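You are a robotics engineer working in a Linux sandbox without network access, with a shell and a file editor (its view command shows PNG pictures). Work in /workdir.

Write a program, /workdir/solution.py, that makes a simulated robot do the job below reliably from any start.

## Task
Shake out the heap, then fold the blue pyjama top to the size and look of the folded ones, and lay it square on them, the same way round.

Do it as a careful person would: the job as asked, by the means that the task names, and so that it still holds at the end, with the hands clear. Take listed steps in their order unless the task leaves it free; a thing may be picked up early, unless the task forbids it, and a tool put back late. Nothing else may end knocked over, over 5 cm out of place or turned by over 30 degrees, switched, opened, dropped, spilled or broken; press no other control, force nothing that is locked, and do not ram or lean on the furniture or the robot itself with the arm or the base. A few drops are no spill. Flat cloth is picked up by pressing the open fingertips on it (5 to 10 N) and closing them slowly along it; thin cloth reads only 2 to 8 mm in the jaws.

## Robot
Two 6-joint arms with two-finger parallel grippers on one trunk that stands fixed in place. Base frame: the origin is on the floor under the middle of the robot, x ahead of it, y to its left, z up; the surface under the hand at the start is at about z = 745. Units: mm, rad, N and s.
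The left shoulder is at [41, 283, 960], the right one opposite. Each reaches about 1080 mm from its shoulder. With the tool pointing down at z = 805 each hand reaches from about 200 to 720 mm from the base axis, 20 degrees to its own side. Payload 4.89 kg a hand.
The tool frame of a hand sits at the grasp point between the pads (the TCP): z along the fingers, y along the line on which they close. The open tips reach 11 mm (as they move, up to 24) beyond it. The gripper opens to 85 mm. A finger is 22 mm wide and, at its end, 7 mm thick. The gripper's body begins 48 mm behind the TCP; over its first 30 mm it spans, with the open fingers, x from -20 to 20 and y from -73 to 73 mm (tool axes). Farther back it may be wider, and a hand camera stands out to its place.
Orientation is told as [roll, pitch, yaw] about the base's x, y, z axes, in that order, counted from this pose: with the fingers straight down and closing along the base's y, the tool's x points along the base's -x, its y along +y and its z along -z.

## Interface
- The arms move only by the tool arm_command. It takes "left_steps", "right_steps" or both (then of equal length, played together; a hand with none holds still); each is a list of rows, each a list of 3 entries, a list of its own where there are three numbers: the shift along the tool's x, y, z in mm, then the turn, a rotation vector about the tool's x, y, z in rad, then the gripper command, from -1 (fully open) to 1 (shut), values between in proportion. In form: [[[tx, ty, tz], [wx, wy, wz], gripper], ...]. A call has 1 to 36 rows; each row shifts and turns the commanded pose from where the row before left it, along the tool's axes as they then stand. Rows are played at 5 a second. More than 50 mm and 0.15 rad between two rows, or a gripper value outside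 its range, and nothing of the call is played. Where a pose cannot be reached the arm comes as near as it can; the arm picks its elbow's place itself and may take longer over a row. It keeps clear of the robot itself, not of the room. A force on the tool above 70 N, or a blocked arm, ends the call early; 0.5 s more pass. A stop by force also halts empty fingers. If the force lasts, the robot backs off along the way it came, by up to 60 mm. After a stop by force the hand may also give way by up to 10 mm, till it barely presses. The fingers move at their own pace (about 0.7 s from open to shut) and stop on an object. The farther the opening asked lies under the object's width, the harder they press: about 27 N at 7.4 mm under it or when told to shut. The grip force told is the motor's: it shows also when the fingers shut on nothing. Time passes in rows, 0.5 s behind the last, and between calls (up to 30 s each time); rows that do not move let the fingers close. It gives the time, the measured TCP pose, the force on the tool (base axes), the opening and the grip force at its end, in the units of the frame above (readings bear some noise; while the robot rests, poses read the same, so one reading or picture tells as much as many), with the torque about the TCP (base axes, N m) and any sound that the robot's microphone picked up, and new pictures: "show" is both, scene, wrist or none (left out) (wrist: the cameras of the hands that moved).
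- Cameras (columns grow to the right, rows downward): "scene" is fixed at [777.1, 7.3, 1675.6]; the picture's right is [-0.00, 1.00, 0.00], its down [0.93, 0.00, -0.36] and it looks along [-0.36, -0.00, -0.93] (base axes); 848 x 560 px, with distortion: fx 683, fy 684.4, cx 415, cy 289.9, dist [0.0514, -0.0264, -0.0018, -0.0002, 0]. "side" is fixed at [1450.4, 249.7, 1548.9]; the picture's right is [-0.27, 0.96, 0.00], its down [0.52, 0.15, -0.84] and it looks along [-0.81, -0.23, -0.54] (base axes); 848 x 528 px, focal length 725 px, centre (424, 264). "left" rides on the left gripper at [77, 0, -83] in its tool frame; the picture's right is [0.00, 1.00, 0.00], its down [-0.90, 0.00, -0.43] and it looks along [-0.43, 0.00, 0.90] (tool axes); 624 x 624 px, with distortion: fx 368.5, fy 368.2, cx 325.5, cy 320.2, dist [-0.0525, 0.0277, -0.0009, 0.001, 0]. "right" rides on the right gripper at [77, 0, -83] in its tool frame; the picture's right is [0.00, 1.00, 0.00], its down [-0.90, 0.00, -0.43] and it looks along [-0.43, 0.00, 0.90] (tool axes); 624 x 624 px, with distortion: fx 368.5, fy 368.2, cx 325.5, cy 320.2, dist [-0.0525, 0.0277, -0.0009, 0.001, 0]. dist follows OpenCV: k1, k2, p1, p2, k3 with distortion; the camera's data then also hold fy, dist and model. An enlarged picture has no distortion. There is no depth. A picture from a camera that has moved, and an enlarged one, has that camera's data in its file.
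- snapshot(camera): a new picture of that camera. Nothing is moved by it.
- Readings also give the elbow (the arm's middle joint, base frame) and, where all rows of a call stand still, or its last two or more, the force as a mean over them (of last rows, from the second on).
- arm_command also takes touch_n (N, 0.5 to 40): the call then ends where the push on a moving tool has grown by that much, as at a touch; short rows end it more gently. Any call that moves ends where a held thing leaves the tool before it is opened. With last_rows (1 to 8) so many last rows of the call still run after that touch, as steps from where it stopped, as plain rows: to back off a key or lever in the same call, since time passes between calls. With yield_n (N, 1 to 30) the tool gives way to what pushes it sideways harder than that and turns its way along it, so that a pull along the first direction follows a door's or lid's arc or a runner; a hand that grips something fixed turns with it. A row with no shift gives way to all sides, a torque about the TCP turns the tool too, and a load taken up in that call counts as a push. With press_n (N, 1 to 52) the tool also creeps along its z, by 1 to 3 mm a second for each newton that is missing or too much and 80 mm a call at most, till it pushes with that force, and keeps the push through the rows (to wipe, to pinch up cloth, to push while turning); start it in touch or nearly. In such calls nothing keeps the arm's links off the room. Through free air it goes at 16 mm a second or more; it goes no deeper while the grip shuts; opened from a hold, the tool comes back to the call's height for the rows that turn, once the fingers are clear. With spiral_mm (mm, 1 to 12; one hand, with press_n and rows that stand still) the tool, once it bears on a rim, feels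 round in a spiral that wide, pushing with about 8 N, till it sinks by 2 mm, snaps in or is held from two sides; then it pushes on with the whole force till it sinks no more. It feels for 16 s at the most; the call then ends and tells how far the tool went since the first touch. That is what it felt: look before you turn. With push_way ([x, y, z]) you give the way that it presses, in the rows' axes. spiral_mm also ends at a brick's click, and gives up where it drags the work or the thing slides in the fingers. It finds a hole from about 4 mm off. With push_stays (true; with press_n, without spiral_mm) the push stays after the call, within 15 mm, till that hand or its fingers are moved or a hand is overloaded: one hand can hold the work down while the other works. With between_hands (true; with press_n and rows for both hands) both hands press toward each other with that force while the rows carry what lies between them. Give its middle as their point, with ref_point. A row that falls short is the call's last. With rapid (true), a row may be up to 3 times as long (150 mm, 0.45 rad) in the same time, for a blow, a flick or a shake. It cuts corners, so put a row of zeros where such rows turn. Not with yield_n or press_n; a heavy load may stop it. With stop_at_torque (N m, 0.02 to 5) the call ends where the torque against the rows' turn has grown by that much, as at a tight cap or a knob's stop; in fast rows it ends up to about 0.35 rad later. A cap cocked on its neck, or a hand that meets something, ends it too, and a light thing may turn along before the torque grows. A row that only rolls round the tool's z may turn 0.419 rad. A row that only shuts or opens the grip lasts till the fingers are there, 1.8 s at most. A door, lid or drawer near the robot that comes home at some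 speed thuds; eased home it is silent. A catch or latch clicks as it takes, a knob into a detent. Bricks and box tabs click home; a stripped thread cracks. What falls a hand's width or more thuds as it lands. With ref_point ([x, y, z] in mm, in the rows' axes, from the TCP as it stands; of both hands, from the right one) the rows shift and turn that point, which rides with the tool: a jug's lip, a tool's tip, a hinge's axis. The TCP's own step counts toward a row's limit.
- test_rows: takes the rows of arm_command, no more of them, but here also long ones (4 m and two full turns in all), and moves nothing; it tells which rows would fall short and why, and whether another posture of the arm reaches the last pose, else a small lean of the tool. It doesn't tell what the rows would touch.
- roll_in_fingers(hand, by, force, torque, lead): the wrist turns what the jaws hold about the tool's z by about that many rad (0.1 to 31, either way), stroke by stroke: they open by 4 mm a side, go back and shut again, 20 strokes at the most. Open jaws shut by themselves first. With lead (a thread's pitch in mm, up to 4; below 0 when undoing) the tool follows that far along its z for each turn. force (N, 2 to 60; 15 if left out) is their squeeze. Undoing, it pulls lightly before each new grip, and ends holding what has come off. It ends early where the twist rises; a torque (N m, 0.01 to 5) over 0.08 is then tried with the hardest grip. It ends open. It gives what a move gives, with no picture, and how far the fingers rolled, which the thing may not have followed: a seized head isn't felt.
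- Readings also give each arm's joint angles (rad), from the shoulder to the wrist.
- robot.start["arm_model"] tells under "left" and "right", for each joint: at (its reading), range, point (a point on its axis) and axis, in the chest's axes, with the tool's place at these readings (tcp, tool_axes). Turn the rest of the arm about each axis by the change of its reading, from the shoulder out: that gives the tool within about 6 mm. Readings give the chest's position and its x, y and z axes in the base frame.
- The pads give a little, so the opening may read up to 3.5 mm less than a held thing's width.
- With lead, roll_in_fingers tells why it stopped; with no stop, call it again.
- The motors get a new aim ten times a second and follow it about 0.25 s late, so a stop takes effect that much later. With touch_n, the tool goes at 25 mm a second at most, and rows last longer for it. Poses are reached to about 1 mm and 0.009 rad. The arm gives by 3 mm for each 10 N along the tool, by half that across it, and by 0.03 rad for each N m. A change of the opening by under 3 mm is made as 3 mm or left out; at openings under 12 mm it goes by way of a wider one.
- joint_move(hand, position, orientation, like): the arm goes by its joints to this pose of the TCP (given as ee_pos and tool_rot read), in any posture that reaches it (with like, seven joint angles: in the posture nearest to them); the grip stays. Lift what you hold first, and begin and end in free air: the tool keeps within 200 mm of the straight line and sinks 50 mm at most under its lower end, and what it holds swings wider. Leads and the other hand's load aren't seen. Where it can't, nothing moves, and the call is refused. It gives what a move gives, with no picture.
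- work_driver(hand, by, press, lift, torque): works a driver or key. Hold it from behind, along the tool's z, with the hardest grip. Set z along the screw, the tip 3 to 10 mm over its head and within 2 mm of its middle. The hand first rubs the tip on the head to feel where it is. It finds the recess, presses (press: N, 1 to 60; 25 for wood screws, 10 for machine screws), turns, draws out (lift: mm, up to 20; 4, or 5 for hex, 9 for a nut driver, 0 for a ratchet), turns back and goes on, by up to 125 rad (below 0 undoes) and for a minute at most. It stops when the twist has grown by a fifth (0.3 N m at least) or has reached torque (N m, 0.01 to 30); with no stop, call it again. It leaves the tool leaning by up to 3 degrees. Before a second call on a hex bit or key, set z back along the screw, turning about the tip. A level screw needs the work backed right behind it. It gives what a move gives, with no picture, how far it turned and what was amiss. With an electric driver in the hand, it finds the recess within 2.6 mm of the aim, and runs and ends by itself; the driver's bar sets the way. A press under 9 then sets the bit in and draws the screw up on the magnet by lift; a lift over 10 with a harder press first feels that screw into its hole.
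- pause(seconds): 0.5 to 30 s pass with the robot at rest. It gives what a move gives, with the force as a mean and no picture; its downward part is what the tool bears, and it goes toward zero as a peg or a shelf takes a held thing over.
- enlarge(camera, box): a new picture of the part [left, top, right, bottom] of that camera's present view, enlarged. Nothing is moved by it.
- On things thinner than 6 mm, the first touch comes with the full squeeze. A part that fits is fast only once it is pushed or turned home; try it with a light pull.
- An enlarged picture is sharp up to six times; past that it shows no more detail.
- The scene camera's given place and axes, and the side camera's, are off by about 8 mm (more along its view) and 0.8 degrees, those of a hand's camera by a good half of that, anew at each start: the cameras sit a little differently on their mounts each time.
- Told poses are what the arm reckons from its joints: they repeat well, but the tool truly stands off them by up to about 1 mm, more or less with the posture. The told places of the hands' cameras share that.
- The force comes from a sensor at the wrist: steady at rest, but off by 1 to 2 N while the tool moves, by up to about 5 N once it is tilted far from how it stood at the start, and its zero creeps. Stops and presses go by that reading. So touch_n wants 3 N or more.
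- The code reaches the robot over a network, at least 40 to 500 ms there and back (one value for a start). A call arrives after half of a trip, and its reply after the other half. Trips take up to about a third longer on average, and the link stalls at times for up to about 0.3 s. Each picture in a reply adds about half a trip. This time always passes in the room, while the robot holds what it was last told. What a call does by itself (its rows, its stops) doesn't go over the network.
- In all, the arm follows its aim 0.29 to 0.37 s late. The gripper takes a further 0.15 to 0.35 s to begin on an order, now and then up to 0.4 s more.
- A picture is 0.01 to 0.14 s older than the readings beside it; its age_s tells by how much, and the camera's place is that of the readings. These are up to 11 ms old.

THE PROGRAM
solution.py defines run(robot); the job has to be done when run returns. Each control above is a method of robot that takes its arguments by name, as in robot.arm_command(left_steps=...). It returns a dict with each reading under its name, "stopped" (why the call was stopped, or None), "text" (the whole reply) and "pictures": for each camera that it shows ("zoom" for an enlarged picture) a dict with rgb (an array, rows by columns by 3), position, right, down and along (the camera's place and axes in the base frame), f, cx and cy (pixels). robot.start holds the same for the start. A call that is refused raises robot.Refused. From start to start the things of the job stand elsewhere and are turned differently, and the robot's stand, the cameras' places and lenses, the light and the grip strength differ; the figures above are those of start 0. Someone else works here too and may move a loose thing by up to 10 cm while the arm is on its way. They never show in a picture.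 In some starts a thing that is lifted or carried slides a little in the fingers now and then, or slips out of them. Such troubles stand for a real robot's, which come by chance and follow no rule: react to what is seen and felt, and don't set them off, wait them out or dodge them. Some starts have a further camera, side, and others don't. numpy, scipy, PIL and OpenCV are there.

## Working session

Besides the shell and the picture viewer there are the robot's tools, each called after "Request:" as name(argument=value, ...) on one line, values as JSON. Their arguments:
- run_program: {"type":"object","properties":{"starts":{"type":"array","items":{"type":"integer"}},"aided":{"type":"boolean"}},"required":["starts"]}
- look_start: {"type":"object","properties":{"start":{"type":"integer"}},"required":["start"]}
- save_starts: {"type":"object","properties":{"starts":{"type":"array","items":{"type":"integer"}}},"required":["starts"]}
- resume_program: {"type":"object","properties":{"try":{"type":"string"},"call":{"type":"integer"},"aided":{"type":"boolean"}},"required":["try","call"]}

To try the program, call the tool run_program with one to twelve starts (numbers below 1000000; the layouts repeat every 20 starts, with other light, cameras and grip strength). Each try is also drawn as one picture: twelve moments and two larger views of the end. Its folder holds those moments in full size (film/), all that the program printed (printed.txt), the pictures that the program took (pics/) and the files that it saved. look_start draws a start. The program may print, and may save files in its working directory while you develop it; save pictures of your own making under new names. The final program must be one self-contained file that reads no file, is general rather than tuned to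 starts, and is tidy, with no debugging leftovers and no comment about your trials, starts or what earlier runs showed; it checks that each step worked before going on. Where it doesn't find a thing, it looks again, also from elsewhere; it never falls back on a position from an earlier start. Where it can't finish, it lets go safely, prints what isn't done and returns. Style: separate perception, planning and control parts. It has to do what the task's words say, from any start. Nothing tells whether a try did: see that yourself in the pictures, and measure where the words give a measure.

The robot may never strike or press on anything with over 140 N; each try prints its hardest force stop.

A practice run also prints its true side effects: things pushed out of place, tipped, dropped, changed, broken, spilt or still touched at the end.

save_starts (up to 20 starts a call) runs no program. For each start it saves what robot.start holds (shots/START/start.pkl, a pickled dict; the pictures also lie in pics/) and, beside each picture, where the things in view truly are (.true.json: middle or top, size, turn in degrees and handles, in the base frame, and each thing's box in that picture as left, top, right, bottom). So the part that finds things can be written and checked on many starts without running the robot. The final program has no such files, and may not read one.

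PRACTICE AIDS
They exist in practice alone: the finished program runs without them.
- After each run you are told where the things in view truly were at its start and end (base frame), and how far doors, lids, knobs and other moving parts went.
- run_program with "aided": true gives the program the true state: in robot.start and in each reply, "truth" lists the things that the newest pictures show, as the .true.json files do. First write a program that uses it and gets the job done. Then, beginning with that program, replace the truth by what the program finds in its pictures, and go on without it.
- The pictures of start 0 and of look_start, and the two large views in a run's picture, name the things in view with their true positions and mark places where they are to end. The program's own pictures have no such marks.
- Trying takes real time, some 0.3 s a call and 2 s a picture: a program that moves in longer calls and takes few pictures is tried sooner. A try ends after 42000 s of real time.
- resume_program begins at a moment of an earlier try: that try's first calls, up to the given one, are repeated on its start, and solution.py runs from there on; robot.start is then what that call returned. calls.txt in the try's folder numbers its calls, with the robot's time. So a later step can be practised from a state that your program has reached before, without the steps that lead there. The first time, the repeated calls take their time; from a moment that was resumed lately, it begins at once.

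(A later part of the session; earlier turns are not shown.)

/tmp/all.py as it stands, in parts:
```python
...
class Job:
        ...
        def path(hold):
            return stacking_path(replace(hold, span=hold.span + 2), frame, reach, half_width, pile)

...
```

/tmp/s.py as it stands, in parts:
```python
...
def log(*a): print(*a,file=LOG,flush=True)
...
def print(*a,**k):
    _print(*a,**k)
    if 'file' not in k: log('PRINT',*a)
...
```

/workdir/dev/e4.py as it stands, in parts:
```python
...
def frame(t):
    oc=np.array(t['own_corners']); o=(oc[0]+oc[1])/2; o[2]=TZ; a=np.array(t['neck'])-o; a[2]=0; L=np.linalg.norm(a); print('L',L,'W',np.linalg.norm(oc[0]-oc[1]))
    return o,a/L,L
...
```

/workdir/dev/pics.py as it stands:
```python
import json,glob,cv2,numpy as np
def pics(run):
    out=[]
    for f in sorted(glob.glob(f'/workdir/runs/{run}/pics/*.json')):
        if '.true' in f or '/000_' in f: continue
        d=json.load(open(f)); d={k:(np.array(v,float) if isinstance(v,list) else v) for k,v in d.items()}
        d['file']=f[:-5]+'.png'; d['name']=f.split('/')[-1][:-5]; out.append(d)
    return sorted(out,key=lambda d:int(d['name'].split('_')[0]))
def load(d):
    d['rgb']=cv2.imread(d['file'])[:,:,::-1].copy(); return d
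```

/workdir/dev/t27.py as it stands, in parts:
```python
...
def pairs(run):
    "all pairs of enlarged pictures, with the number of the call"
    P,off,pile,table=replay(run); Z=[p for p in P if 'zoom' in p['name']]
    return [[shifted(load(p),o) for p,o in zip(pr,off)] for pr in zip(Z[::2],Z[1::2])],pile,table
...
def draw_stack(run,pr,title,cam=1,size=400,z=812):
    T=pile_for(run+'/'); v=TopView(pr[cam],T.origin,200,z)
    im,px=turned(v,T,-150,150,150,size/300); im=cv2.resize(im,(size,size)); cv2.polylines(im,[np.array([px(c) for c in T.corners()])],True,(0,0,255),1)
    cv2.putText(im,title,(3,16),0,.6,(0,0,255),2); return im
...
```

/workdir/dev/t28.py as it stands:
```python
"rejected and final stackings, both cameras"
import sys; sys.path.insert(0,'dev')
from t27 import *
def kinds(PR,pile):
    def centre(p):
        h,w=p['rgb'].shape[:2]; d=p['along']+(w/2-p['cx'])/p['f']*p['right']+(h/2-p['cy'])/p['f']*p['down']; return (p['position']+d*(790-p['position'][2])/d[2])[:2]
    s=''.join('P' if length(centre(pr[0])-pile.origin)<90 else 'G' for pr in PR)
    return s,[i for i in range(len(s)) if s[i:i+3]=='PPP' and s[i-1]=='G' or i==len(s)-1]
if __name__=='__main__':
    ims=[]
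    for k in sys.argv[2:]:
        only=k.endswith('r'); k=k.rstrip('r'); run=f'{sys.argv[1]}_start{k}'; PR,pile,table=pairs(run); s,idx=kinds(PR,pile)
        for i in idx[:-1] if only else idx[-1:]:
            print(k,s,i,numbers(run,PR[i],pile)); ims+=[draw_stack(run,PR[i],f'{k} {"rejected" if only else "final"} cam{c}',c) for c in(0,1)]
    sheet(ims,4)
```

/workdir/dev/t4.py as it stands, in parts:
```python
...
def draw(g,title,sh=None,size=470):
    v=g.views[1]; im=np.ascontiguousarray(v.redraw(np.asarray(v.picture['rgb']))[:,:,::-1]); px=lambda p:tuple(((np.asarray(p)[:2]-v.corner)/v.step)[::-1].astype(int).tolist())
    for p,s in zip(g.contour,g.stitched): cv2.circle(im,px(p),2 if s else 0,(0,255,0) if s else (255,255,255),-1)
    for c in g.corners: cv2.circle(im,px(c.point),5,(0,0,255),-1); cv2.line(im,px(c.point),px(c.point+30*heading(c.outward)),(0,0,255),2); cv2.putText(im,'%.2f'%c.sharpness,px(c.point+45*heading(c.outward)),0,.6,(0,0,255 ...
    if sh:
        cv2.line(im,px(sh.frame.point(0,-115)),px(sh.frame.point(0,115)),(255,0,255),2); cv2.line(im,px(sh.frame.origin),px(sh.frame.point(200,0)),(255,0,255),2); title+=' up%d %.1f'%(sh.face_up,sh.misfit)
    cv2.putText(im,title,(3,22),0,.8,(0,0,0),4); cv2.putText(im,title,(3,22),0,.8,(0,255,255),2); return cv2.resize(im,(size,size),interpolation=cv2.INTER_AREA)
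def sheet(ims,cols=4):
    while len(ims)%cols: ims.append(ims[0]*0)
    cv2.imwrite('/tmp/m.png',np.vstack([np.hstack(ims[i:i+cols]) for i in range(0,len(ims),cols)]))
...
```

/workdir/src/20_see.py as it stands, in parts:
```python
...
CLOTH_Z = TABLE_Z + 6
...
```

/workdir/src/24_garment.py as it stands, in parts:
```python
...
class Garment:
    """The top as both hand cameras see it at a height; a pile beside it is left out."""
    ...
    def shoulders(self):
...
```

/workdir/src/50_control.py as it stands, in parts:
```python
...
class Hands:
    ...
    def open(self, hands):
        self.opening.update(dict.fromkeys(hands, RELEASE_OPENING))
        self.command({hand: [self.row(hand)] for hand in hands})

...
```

View /tmp/m.png

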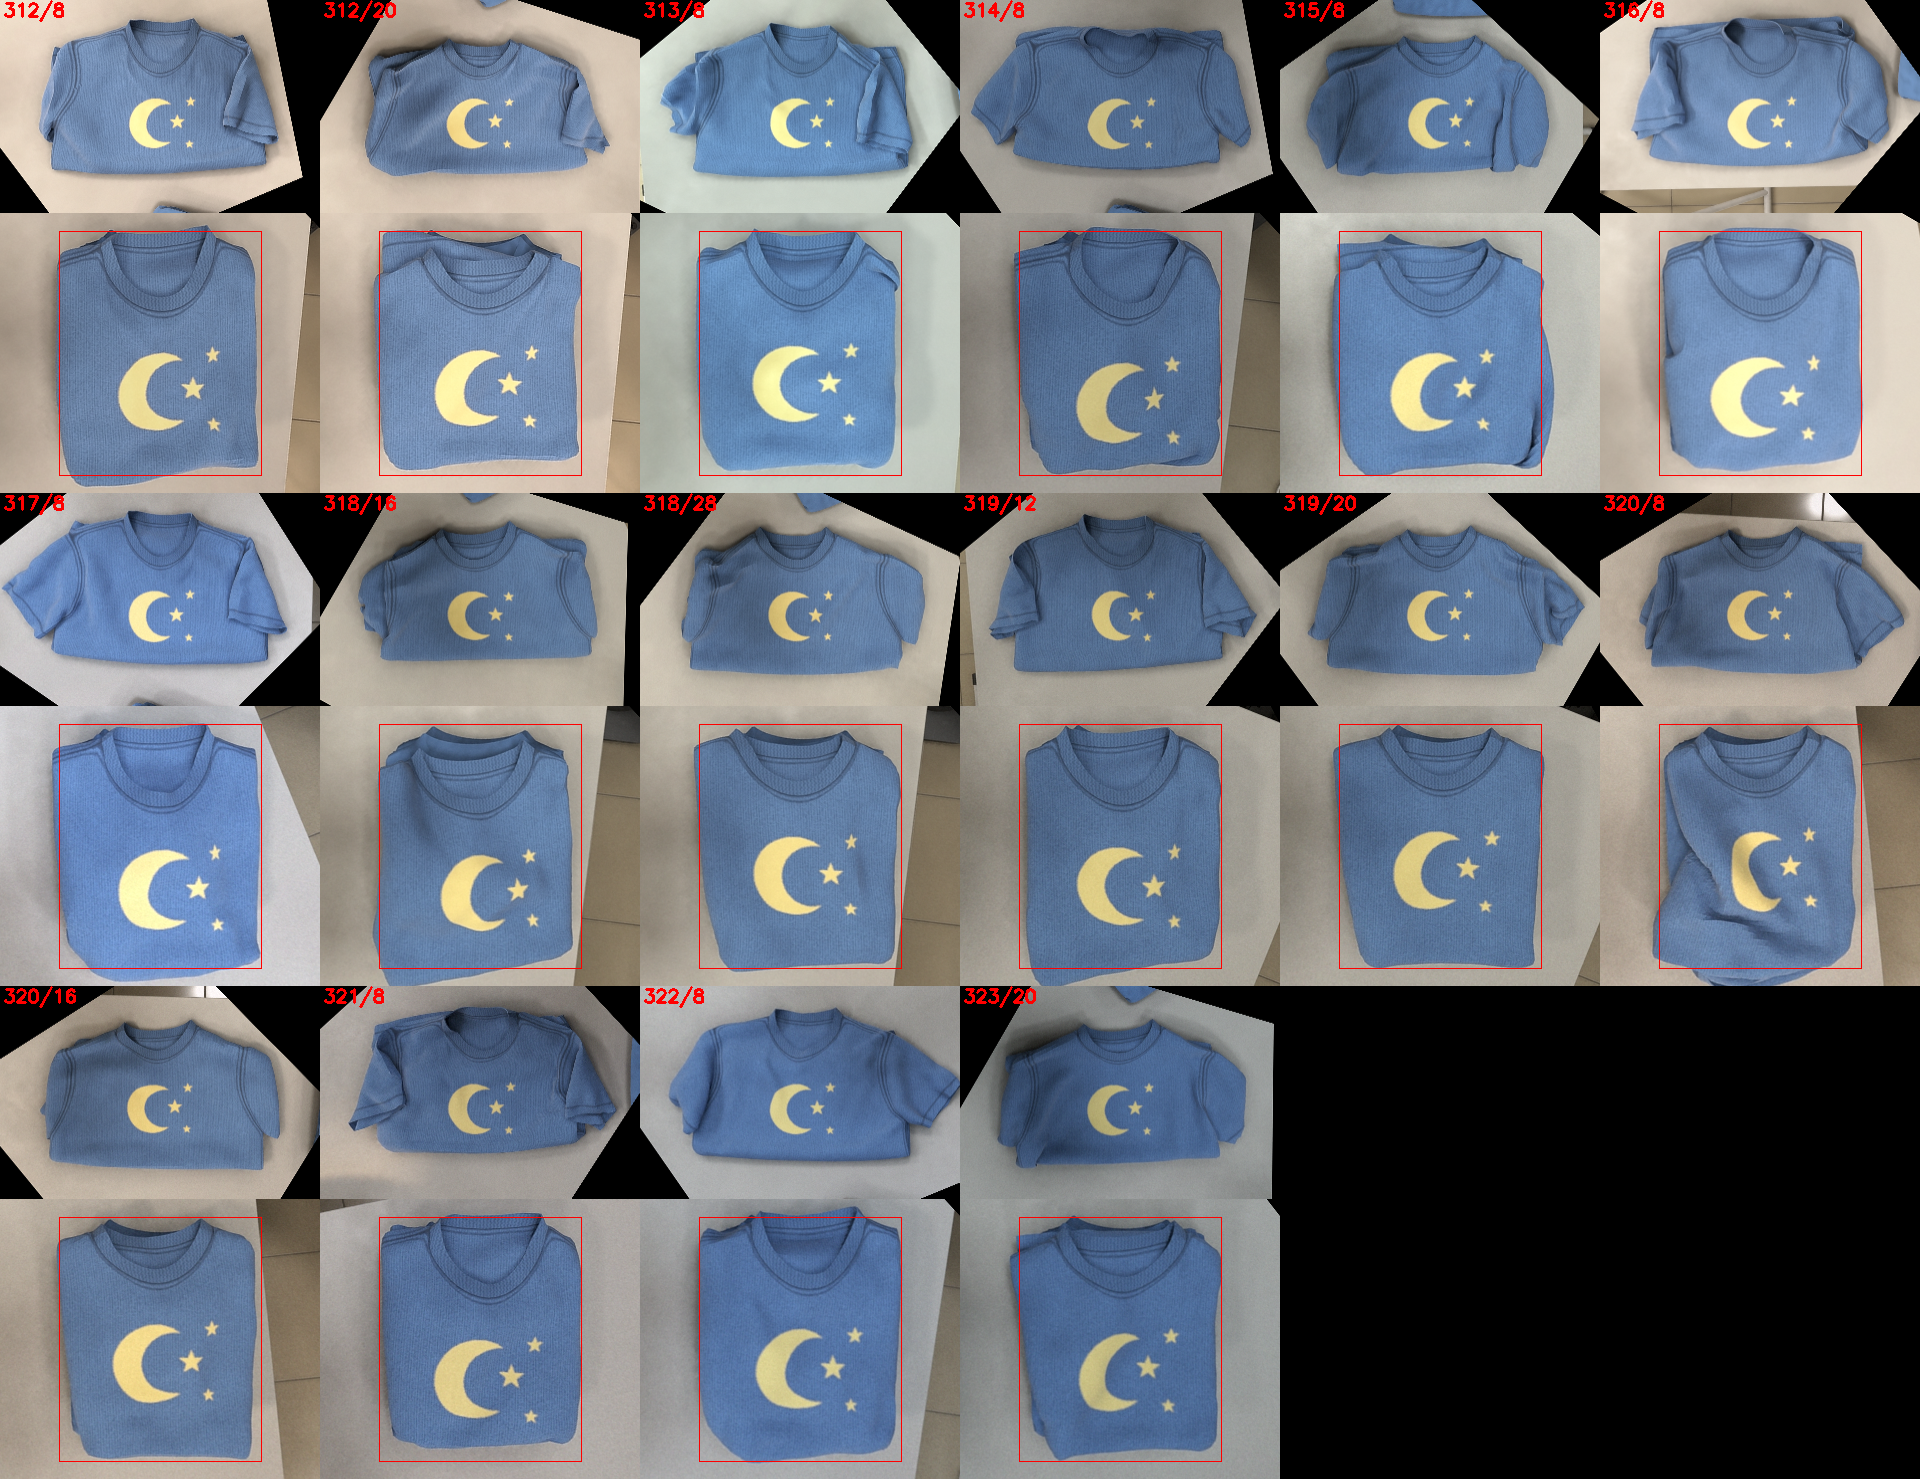

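```bash
cd /workdir; python3 - <<'EOF'
import glob,re,json
rows=[]
for f in sorted(glob.glob('runs/0[12]*_start*/log.txt')):
    L=open(f).read().split('\n')
    for i,l in enumerate(L[:-1]):
        m=re.match(r'\d+_look open ([\d.]+)',l)
        if m and L[i+1].startswith('   truth'):
            t=json.loads(L[i+1][9:]); rows.append((float(m[1]),t.get('lies_open')))
import numpy as np
print(len(rows),rows[:3])
a=np.array([(o,float(str(t).rstrip('%'))) for o,t in rows if t is not None])
for lo in np.arange(.6,1.0,.04):
    s=a[(a[:,0]>=lo)&(a[:,0]<lo+.04)]
    if len(s): print('%.2f'%lo,len(s),s[:,1].min(),np.median(s[:,1]),s[:,1].max())
for f in sorted(glob.glob('runs/023_start*/log.txt')):
    print(f[5:17],re.findall(r'_look open ([\d.]+)',open(f).read()))
EOF
cat > dev/t30.py <<'EOF'
"openness at every look of the real program"
import sys; sys.path.insert(0,'dev')
from t28 import *
def centre_of(p,z=775):
    h,w=p['rgb'].shape[:2]; d=p['along']+(w/2-p['cx'])/p['f']*p['right']+(h/2-p['cy'])/p['f']*p['down']; return (p['position']+d*(z-p['position'][2])/d[2])[:2]
if __name__=='__main__':
  for k in sys.argv[2:]:
    run=f'{sys.argv[1]}_start{k}'; PR,pile,table=pairs(run); s,idx=kinds(PR,pile)
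    print(k,['%.2f'%Garment(PR[i],centre_of(PR[i][0]),CLOTH_Z,pile).openness if c=='G' else 'S' for i,c in enumerate(s) if c=='G' or i in idx],flush=True)
EOF
python3 dev/t30.py 027 312 313 314 315 316 317 318 319 320 321 322 323
```

```text
297 [(0.19, 0.21), (0.18, 0.21), (0.17, 0.19)]
0.60 7 0.62 0.63 0.69
0.64 35 0.66 0.69 0.71
0.68 19 0.68 0.71 0.77
0.72 8 0.73 0.775 0.81
0.76 18 0.77 0.82 0.85
0.80 30 0.82 0.85 0.87
0.84 10 0.85 0.87 0.89
0.88 4 0.86 0.895 0.92
023_start260 ['0.19', '0.59', '0.82']
023_start261 []
023_start262 ['0.19', '0.38', '0.56', '0.63', '0.70', '0.82']
023_start263 ['0.18', '0.43', '0.71', '0.62', '0.38', '0.76']
023_start264 ['0.19', '0.67', '0.80']
023_start265 ['0.17', '0.51', '0.71', '0.67', '0.80']
023_start266 ['0.19', '0.67', '0.85']
023_start267 ['0.19', '0.60', '0.83']
023_start268 ['0.18', '0.58', '0.80']
023_start269 ['0.18', '0.40', '0.42', '0.54', '0.91']
023_start270 ['0.19', '0.67', '0.81']
023_start271 ['0.17', '0.61', '0.76', '0.86', '0.80']
312 ['0.19', '0.68', '0.85', '0.47', 'S', '0.42', '0.59', '0.72', '0.85', '0.41', 'S']
313 ['0.19', '0.67', '0.82', '0.47', 'S']
314 ['0.20', '0.66', '0.86', '0.49', 'S']
315 ['0.19', '0.59', '0.82', '0.41', 'S']
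316 ['0.19', '0.65', '0.83', '0.49', 'S']
317 ['0.18', '0.67', '0.81', '0.49', 'S']
318 ['0.17', '0.47', '0.40', '0.37', '0.29', '0.60', '0.82', '0.40', 'S', '0.57', '0.65', '0.64', '0.81', '0.44', 'S']
319 ['0.18', '0.46', '0.58', '0.85', '0.76', '0.47', 'S', '0.61', '0.77', '0.46', 'S']
320 ['0.18', '0.56', '0.79', '0.45', 'S', '0.65', '0.77', '0.45', 'S']
321 ['0.19', '0.68', '0.84', '0.47', 'S']
322 ['0.19', '0.67', '0.87', '0.51', 'S']
323 ['0.18', '0.43', '0.72', '0.86', '0.74', '0.76', '0.70', '0.68', '0.86', '0.43', 'S']
```

View /workdir/runs/027_start315/film.png

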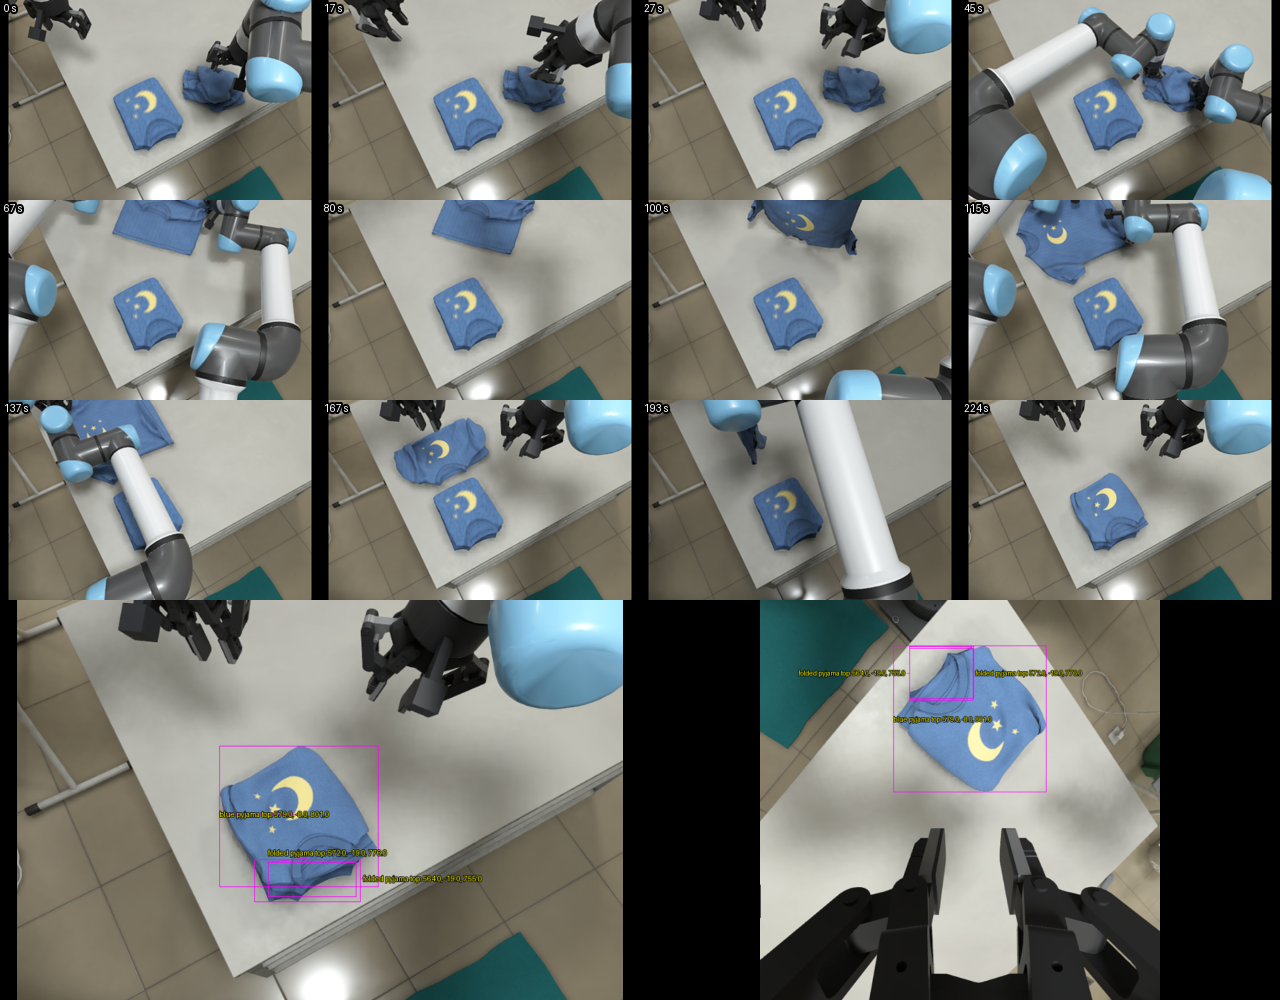

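```bash
cd /workdir; cat > dev/t31.py <<'EOF'
"every look of the real program"
import sys; sys.path.insert(0,'dev')
from t30 import *
ims=[]
for k in sys.argv[2:]:
    k,*rng=k.split(':'); run=f'{sys.argv[1]}_start{k}'; PR,pile,table=pairs(run); s,idx=kinds(PR,pile)
    G=[i for i,c in enumerate(s) if c=='G']; G=G[int(rng[0]):int(rng[1])] if rng else G
    for i in G:
        g=Garment(PR[i],centre_of(PR[i][0]),CLOTH_Z,pile); sh=g.shoulders()
        ims.append(draw(g,'%s/%d %.2f'%(k,i,g.openness),sh,320)); print(k,i,g.centre.round(),sh and (sh.frame.origin.round(),round(sh.frame.axis)))
sheet(ims,6)
EOF
rm -f /tmp/m.png; python3 dev/t31.py 027 323:1:9 319:1:5 318:1:7; ls /tmp/m.png
```

```text
323 3 [887. 156.] None
323 5 [885. 190.] (array([776., 294.]), -35)
323 7 [881. 196.] (array([1017.,   73.]), 137)
323 9 [882. 212.] None
323 11 [868. 222.] None
323 13 [891. 213.] None
323 15 [ 936. -205.] None
323 17 [880. 238.] (array([757., 344.]), -37)
319 3 [ 965. -237.] None
319 5 [884. 117.] (array([766.,  75.]), 18)
319 7 [ 866. -247.] (array([1032., -170.]), -153)
319 9 [ 889. -211.] (array([ 744., -276.]), 22)
318 3 [ 884. -150.] None
318 5 [1009. -174.] None
318 7 [ 950. -209.] None
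318 9 [1034. -178.] None
318 11 [ 892. -216.] None
318 13 [ 868. -216.] (array([ 720., -144.]), -27)
/tmp/m.png
```

View /tmp/m.png

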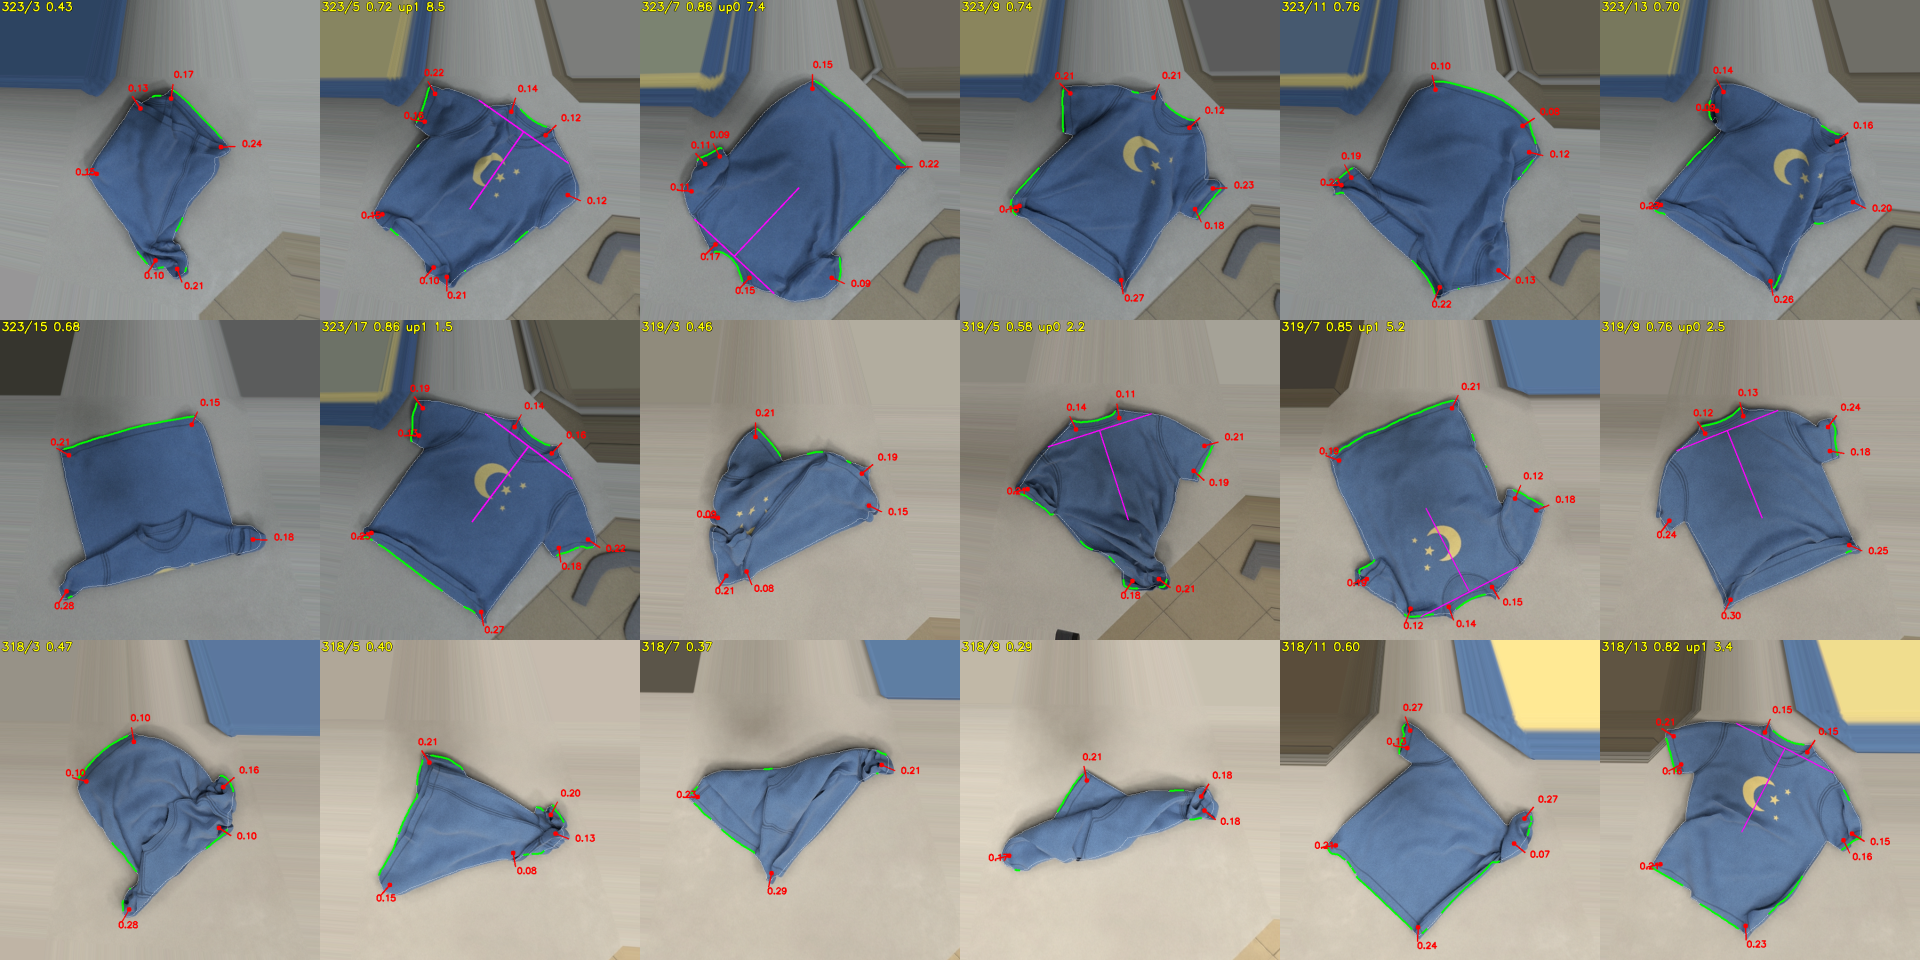

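Request:
run_program(starts=[324,325,326,327,328,329,330,331,443,569,685,807], aided=false)

```text
start 324: the program ran to its end; ended at 441 s after 288 calls; force stops 0; side effects: none; picture: runs/028_start324/film.png
truly, at the start (base frame, mm): blue pyjama top middle [707.0, -242.0, 777.0], its own corners (two of the hem, then the upper outer ends) [[636.0, -192.0, 747.0], [704.0, -233.0, 746.0], [672.0, -345.0, 746.0], [719.0, -149.0, 746.0]], the middle of its top edge [751.0, -325.0, 747.0], 21% lying open; folded pyjama top middle [544.0, -78.0, 776.0], turned 132.0 degrees; folded pyjama top middle [535.0, -78.0, 755.0], turned 129.0 degrees
truly, at the end (base frame, mm): blue pyjama top middle [551.0, -77.0, 798.0], its own corners (two of the hem, then the upper outer ends) [[502.0, -143.0, 788.0], [466.0, -119.0, 788.0], [560.0, -122.0, 797.0], [517.0, -72.0, 787.0]], the middle of its top edge [458.0, -152.0, 787.0], 29% lying open; folded pyjama top middle [544.0, -78.0, 776.0], turned 132.0 degrees; folded pyjama top middle [535.0, -78.0, 755.0], turned 129.0 degrees
Looking again, as the folded length is off by 12 mm
Looking again, as the fold isn't straight
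Looking again, as the fold isn't straight
Looking again, as the fold isn't straight
Looking again, as the fold isn't straight
Looking again, as the fold isn't straight
The top lies folded on the pile.

start 325: the program ran to its end; ended at 427 s after 231 calls; force stops 0; side effects: none; picture: runs/028_start325/film.png
truly, at the start (base frame, mm): blue pyjama top middle [779.0, -236.0, 777.0], its own corners (two of the hem, then the upper outer ends) [[816.0, -212.0, 746.0], [795.0, -260.0, 747.0], [707.0, -324.0, 746.0], [767.0, -170.0, 746.0]], the middle of its top edge [752.0, -259.0, 789.0], 19% lying open; folded pyjama top middle [597.0, -40.0, 776.0], turned 135.0 degrees; folded pyjama top middle [589.0, -40.0, 755.0], turned 132.0 degrees
truly, at the end (base frame, mm): blue pyjama top middle [610.0, -35.0, 801.0], its own corners (two of the hem, then the upper outer ends) [[549.0, -68.0, 788.0], [526.0, -85.0, 788.0], [620.0, -79.0, 800.0], [575.0, -31.0, 792.0]], the middle of its top edge [516.0, -120.0, 796.0], 28% lying open; folded pyjama top middle [597.0, -40.0, 776.0], turned 135.0 degrees; folded pyjama top middle [589.0, -40.0, 755.0], turned 132.0 degrees
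Looking again, as the front is wrinkled
The top lies folded on the pile.

start 326: the program ran to its end; ended at 182 s after 112 calls; force stops 0; side effects: none; picture: runs/028_start326/film.png
truly, at the start (base frame, mm): blue pyjama top middle [743.0, -206.0, 777.0], its own corners (two of the hem, then the upper outer ends) [[672.0, -156.0, 747.0], [740.0, -198.0, 746.0], [707.0, -310.0, 746.0], [755.0, -114.0, 746.0]], the middle of its top edge [786.0, -289.0, 747.0], 21% lying open; folded pyjama top middle [559.0, 8.0, 776.0], turned 125.0 degrees; folded pyjama top middle [550.0, 9.0, 755.0], turned 122.0 degrees
truly, at the end (base frame, mm): blue pyjama top middle [565.0, 16.0, 800.0], its own corners (two of the hem, then the upper outer ends) [[500.0, -45.0, 795.0], [487.0, -12.0, 794.0], [560.0, -14.0, 803.0], [539.0, 24.0, 787.0]], the middle of its top edge [470.0, -51.0, 788.0], 28% lying open; folded pyjama top middle [559.0, 8.0, 776.0], turned 125.0 degrees; folded pyjama top middle [550.0, 9.0, 755.0], turned 122.0 degrees
Looking again, as the cloth slipped from the fingers
The top lies folded on the pile.

start 327: the program ran to its end; ended at 193 s after 111 calls; force stops 0; side effects: none; picture: runs/028_start327/film.png
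truly, at the start (base frame, mm): blue pyjama top middle [728.0, -218.0, 777.0], its own corners (two of the hem, then the upper outer ends) [[799.0, -268.0, 747.0], [731.0, -227.0, 746.0], [764.0, -114.0, 746.0], [716.0, -311.0, 746.0]], the middle of its top edge [684.0, -135.0, 747.0], 20% lying open; folded pyjama top middle [566.0, 38.0, 776.0], turned 147.0 degrees; folded pyjama top middle [558.0, 36.0, 755.0], turned 145.0 degrees
truly, at the end (base frame, mm): blue pyjama top middle [570.0, 42.0, 800.0], its own corners (two of the hem, then the upper outer ends) [[513.0, -50.0, 788.0], [500.0, 1.0, 801.0], [600.0, 37.0, 809.0], [563.0, 33.0, 793.0]], the middle of its top edge [518.0, -33.0, 800.0], 27% lying open; folded pyjama top middle [566.0, 38.0, 776.0], turned 147.0 degrees; folded pyjama top middle [558.0, 36.0, 755.0], turned 145.0 degrees
The top lies folded on the pile.

start 328: the program ran to its end; ended at 174 s after 108 calls; force stops 0; side effects: none; picture: runs/028_start328/film.png
truly, at the start (base frame, mm): blue pyjama top middle [728.0, -289.0, 777.0], its own corners (two of the hem, then the upper outer ends) [[799.0, -339.0, 747.0], [731.0, -297.0, 746.0], [764.0, -185.0, 746.0], [716.0, -381.0, 746.0]], the middle of its top edge [684.0, -206.0, 747.0], 20% lying open; folded pyjama top middle [565.0, -16.0, 776.0], turned 142.0 degrees; folded pyjama top middle [557.0, -18.0, 755.0], turned 139.0 degrees
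truly, at the end (base frame, mm): blue pyjama top middle [574.0, -11.0, 801.0], its own corners (two of the hem, then the upper outer ends) [[521.0, -80.0, 792.0], [518.0, -40.0, 797.0], [597.0, -31.0, 808.0], [564.0, -17.0, 793.0]], the middle of its top edge [513.0, -77.0, 805.0], 27% lying open; folded pyjama top middle [565.0, -16.0, 776.0], turned 142.0 degrees; folded pyjama top middle [557.0, -18.0, 755.0], turned 139.0 degrees
The top lies folded on the pile.

start 329: the program ran to its end; ended at 430 s after 228 calls; force stops 0; side effects: none; picture: runs/028_start329/film.png
truly, at the start (base frame, mm): blue pyjama top middle [727.0, -224.0, 777.0], its own corners (two of the hem, then the upper outer ends) [[690.0, -248.0, 746.0], [711.0, -199.0, 747.0], [799.0, -135.0, 746.0], [739.0, -289.0, 746.0]], the middle of its top edge [754.0, -201.0, 789.0], 20% lying open; folded pyjama top middle [505.0, 20.0, 776.0], turned 134.0 degrees; folded pyjama top middle [497.0, 20.0, 755.0], turned 131.0 degrees
truly, at the end (base frame, mm): blue pyjama top middle [510.0, 21.0, 799.0], its own corners (two of the hem, then the upper outer ends) [[461.0, -44.0, 788.0], [455.0, -45.0, 789.0], [533.0, -1.0, 796.0], [458.0, 24.0, 788.0]], the middle of its top edge [424.0, -66.0, 798.0], 29% lying open; folded pyjama top middle [505.0, 20.0, 776.0], turned 134.0 degrees; folded pyjama top middle [497.0, 20.0, 755.0], turned 131.0 degrees
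The top lies folded on the pile.

start 330: the program ran to its end; ended at 505 s after 286 calls; force stops 0; side effects: none; picture: runs/028_start330/film.png
truly, at the start (base frame, mm): blue pyjama top middle [672.0, -277.0, 777.0], its own corners (two of the hem, then the upper outer ends) [[601.0, -227.0, 747.0], [669.0, -268.0, 746.0], [636.0, -380.0, 746.0], [684.0, -184.0, 746.0]], the middle of its top edge [716.0, -360.0, 747.0], 21% lying open; folded pyjama top middle [438.0, -58.0, 776.0], turned 134.0 degrees; folded pyjama top middle [430.0, -59.0, 755.0], turned 131.0 degrees
truly, at the end (base frame, mm): blue pyjama top middle [451.0, -48.0, 802.0], its own corners (two of the hem, then the upper outer ends) [[384.0, -86.0, 795.0], [380.0, -87.0, 798.0], [459.0, -84.0, 808.0], [419.0, -56.0, 788.0]], the middle of its top edge [361.0, -136.0, 788.0], 27% lying open; folded pyjama top middle [438.0, -58.0, 776.0], turned 134.0 degrees; folded pyjama top middle [430.0, -59.0, 755.0], turned 131.0 degrees
The top lies folded on the pile.

start 331: the program ran to its end; ended at 199 s after 115 calls; force stops 0; side effects: none; picture: runs/028_start331/film.png
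truly, at the start (base frame, mm): blue pyjama top middle [708.0, -236.0, 777.0], its own corners (two of the hem, then the upper outer ends) [[745.0, -212.0, 746.0], [724.0, -260.0, 747.0], [637.0, -324.0, 746.0], [696.0, -170.0, 746.0]], the middle of its top edge [681.0, -259.0, 789.0], 19% lying open; folded pyjama top middle [559.0, -13.0, 776.0], turned 153.0 degrees; folded pyjama top middle [551.0, -16.0, 755.0], turned 150.0 degrees
truly, at the end (base frame, mm): blue pyjama top middle [567.0, -2.0, 802.0], its own corners (two of the hem, then the upper outer ends) [[519.0, -72.0, 788.0], [521.0, -66.0, 799.0], [598.0, -26.0, 808.0], [533.0, -20.0, 794.0]], the middle of its top edge [500.0, -111.0, 788.0], 28% lying open; folded pyjama top middle [559.0, -13.0, 776.0], turned 153.0 degrees; folded pyjama top middle [551.0, -16.0, 755.0], turned 150.0 degrees
The top lies folded on the pile.

start 443: the program ran to its end; ended at 303 s after 178 calls; force stops 0; side effects: none; picture: runs/028_start443/film.png
truly, at the start (base frame, mm): blue pyjama top middle [727.0, -224.0, 777.0], its own corners (two of the hem, then the upper outer ends) [[690.0, -247.0, 746.0], [711.0, -199.0, 747.0], [799.0, -135.0, 746.0], [739.0, -289.0, 746.0]], the middle of its top edge [754.0, -201.0, 789.0], 20% lying open; folded pyjama top middle [594.0, -14.0, 776.0], turned 147.0 degrees
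truly, at the end (base frame, mm): blue pyjama top middle [601.0, -7.0, 801.0], its own corners (two of the hem, then the upper outer ends) [[549.0, -56.0, 788.0], [532.0, -56.0, 788.0], [628.0, -55.0, 799.0], [580.0, -7.0, 793.0]], the middle of its top edge [535.0, -105.0, 789.0], 27% lying open; folded pyjama top middle [594.0, -14.0, 776.0], turned 147.0 degrees; folded pyjama top middle [586.0, -16.0, 755.0], turned 144.0 degrees
The top lies folded on the pile.

start 569: the program ran to its end; ended at 261 s after 151 calls; force stops 0; side effects: none; picture: runs/028_start569/film.png
truly, at the start (base frame, mm): blue pyjama top middle [727.0, -224.0, 777.0], its own corners (two of the hem, then the upper outer ends) [[690.0, -247.0, 746.0], [711.0, -199.0, 747.0], [799.0, -135.0, 746.0], [739.0, -289.0, 746.0]], the middle of its top edge [754.0, -201.0, 789.0], 20% lying open; folded pyjama top middle [505.0, 20.0, 776.0], turned 134.0 degrees; folded pyjama top middle [497.0, 20.0, 755.0], turned 131.0 degrees
truly, at the end (base frame, mm): blue pyjama top middle [509.0, 25.0, 802.0], its own corners (two of the hem, then the upper outer ends) [[448.0, -34.0, 788.0], [434.0, 9.0, 802.0], [526.0, -4.0, 807.0], [485.0, 27.0, 795.0]], the middle of its top edge [433.0, -39.0, 800.0], 27% lying open; folded pyjama top middle [505.0, 20.0, 776.0], turned 134.0 degrees; folded pyjama top middle [497.0, 20.0, 755.0], turned 131.0 degrees
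The top lies folded on the pile.

start 685: the program ran to its end; ended at 369 s after 218 calls; force stops 0; side effects: none; picture: runs/028_start685/film.png
truly, at the start (base frame, mm): blue pyjama top middle [779.0, -236.0, 777.0], its own corners (two of the hem, then the upper outer ends) [[816.0, -212.0, 746.0], [795.0, -260.0, 747.0], [707.0, -324.0, 746.0], [767.0, -170.0, 746.0]], the middle of its top edge [752.0, -259.0, 789.0], 19% lying open; folded pyjama top middle [597.0, -40.0, 776.0], turned 135.0 degrees; folded pyjama top middle [589.0, -40.0, 755.0], turned 132.0 degrees
truly, at the end (base frame, mm): blue pyjama top middle [605.0, -31.0, 800.0], its own corners (two of the hem, then the upper outer ends) [[545.0, -85.0, 788.0], [495.0, -28.0, 802.0], [615.0, -74.0, 804.0], [614.0, -48.0, 793.0]], the middle of its top edge [536.0, -107.0, 792.0], 26% lying open; folded pyjama top middle [597.0, -40.0, 776.0], turned 135.0 degrees; folded pyjama top middle [589.0, -40.0, 755.0], turned 132.0 degrees
Looking again, as it sticks out over the pile
The top lies folded on the pile.

start 807: the program ran to its end; ended at 179 s after 110 calls; force stops 0; side effects: none; picture: runs/028_start807/film.png
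truly, at the start (base frame, mm): blue pyjama top middle [728.0, -218.0, 777.0], its own corners (two of the hem, then the upper outer ends) [[799.0, -268.0, 747.0], [731.0, -226.0, 746.0], [764.0, -114.0, 746.0], [716.0, -311.0, 746.0]], the middle of its top edge [684.0, -135.0, 747.0], 20% lying open; folded pyjama top middle [566.0, 38.0, 776.0], turned 147.0 degrees; folded pyjama top middle [558.0, 36.0, 755.0], turned 145.0 degrees
truly, at the end (base frame, mm): blue pyjama top middle [568.0, 43.0, 799.0], its own corners (two of the hem, then the upper outer ends) [[518.0, -34.0, 789.0], [481.0, -12.0, 788.0], [579.0, 18.0, 803.0], [543.0, 43.0, 796.0]], the middle of its top edge [511.0, -42.0, 793.0], 27% lying open; folded pyjama top middle [566.0, 38.0, 776.0], turned 147.0 degrees; folded pyjama top middle [558.0, 36.0, 755.0], turned 145.0 degrees
The top lies folded on the pile.
```

```bash
cd /workdir; python3 dev/t27.py 028 324 325 326 327 328 329 330 331 443 569 685 807; cat > dev/t32.py <<'EOF'
import sys; sys.path.insert(0,'dev')
from t27 import *
ims=[]
for k in sys.argv[3:]:
    run=f'{sys.argv[1]}_start{k}'; PR,pile,table=pairs(run); ims.append(draw_stack(run,PR[-1],k,int(sys.argv[2])))
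sheet(ims,4)
EOF
rm -f /tmp/m.png; python3 dev/t32.py 028 1 324 325 326 327 328 329 330 331 443 569 685 807; ls /tmp/m.png
```

```text
324 33 neck 1.00 pleats 0 over 7.5 | beyond true box 1; outline along -114..110 across -96..92; print at [-110.    6.] turn -0.6; pile [5. 1.] 212x178
325 21 neck 1.00 pleats 0 over 7.2 | beyond true box 4; outline along -110..119 across -91..87; print at [-92.   6.] turn -0.2; pile [ 3. -0.] 216x179
326 9 neck 1.00 pleats 0 over 5.6 | beyond true box 4; outline along -109..114 across -85..98; print at [-108.   13.] turn -0.7; pile [3. 1.] 216x182
327 9 neck 1.00 pleats 0 over 5.1 | beyond true box -3; outline along -110..104 across -92..91; print at [-102.    1.] turn -1.2; pile [ 6. -1.] 212x179
328 9 neck 1.00 pleats 0 over 6.3 | beyond true box 1; outline along -104..108 across -96..92; print at [-104.    7.] turn -1.1; pile [ 2. -0.] 212x178
329 19 neck 0.97 pleats 0 over 5.0 | beyond true box 0; outline along -115..108 across -88..92; print at [-98.  13.] turn -1.8; pile [ 2. -1.] 212x178
330 25 neck 0.99 pleats 0 over 5.1 | beyond true box 1; outline along -105..116 across -82..89; print at [-102.    2.] turn 0.5; pile [ 5. -1.] 210x178
331 9 neck 1.00 pleats 0 over 2.0 | beyond true box -3; outline along -105..112 across -84..91; print at [-98.   8.] turn -1.5; pile [4. 3.] 212x178
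443 15 neck 1.00 pleats 0 over 10.4 | beyond true box 3; outline along -111..118 across -90..86; print at [-103.    3.] turn 0.4; pile [ 2. -2.] 210x175
569 13 neck 1.00 pleats 0 over 2.9 | beyond true box -4; outline along -102..111 across -87..91; print at [-115.    4.] turn -2.1; pile [ 4. -1.] 212x178
685 19 neck 0.96 pleats 0 over 8.4 | beyond true box 6; outline along -96..120 across -89..92; print at [-101.   -1.] turn 0.6; pile [ 6. -1.] 212x180
807 9 neck 1.00 pleats 0 over 7.0 | beyond true box 1; outline along -101..113 across -90..96; print at [-107.    1.] turn 1.6; pile [4. 1.] 212x180
/tmp/m.png
```

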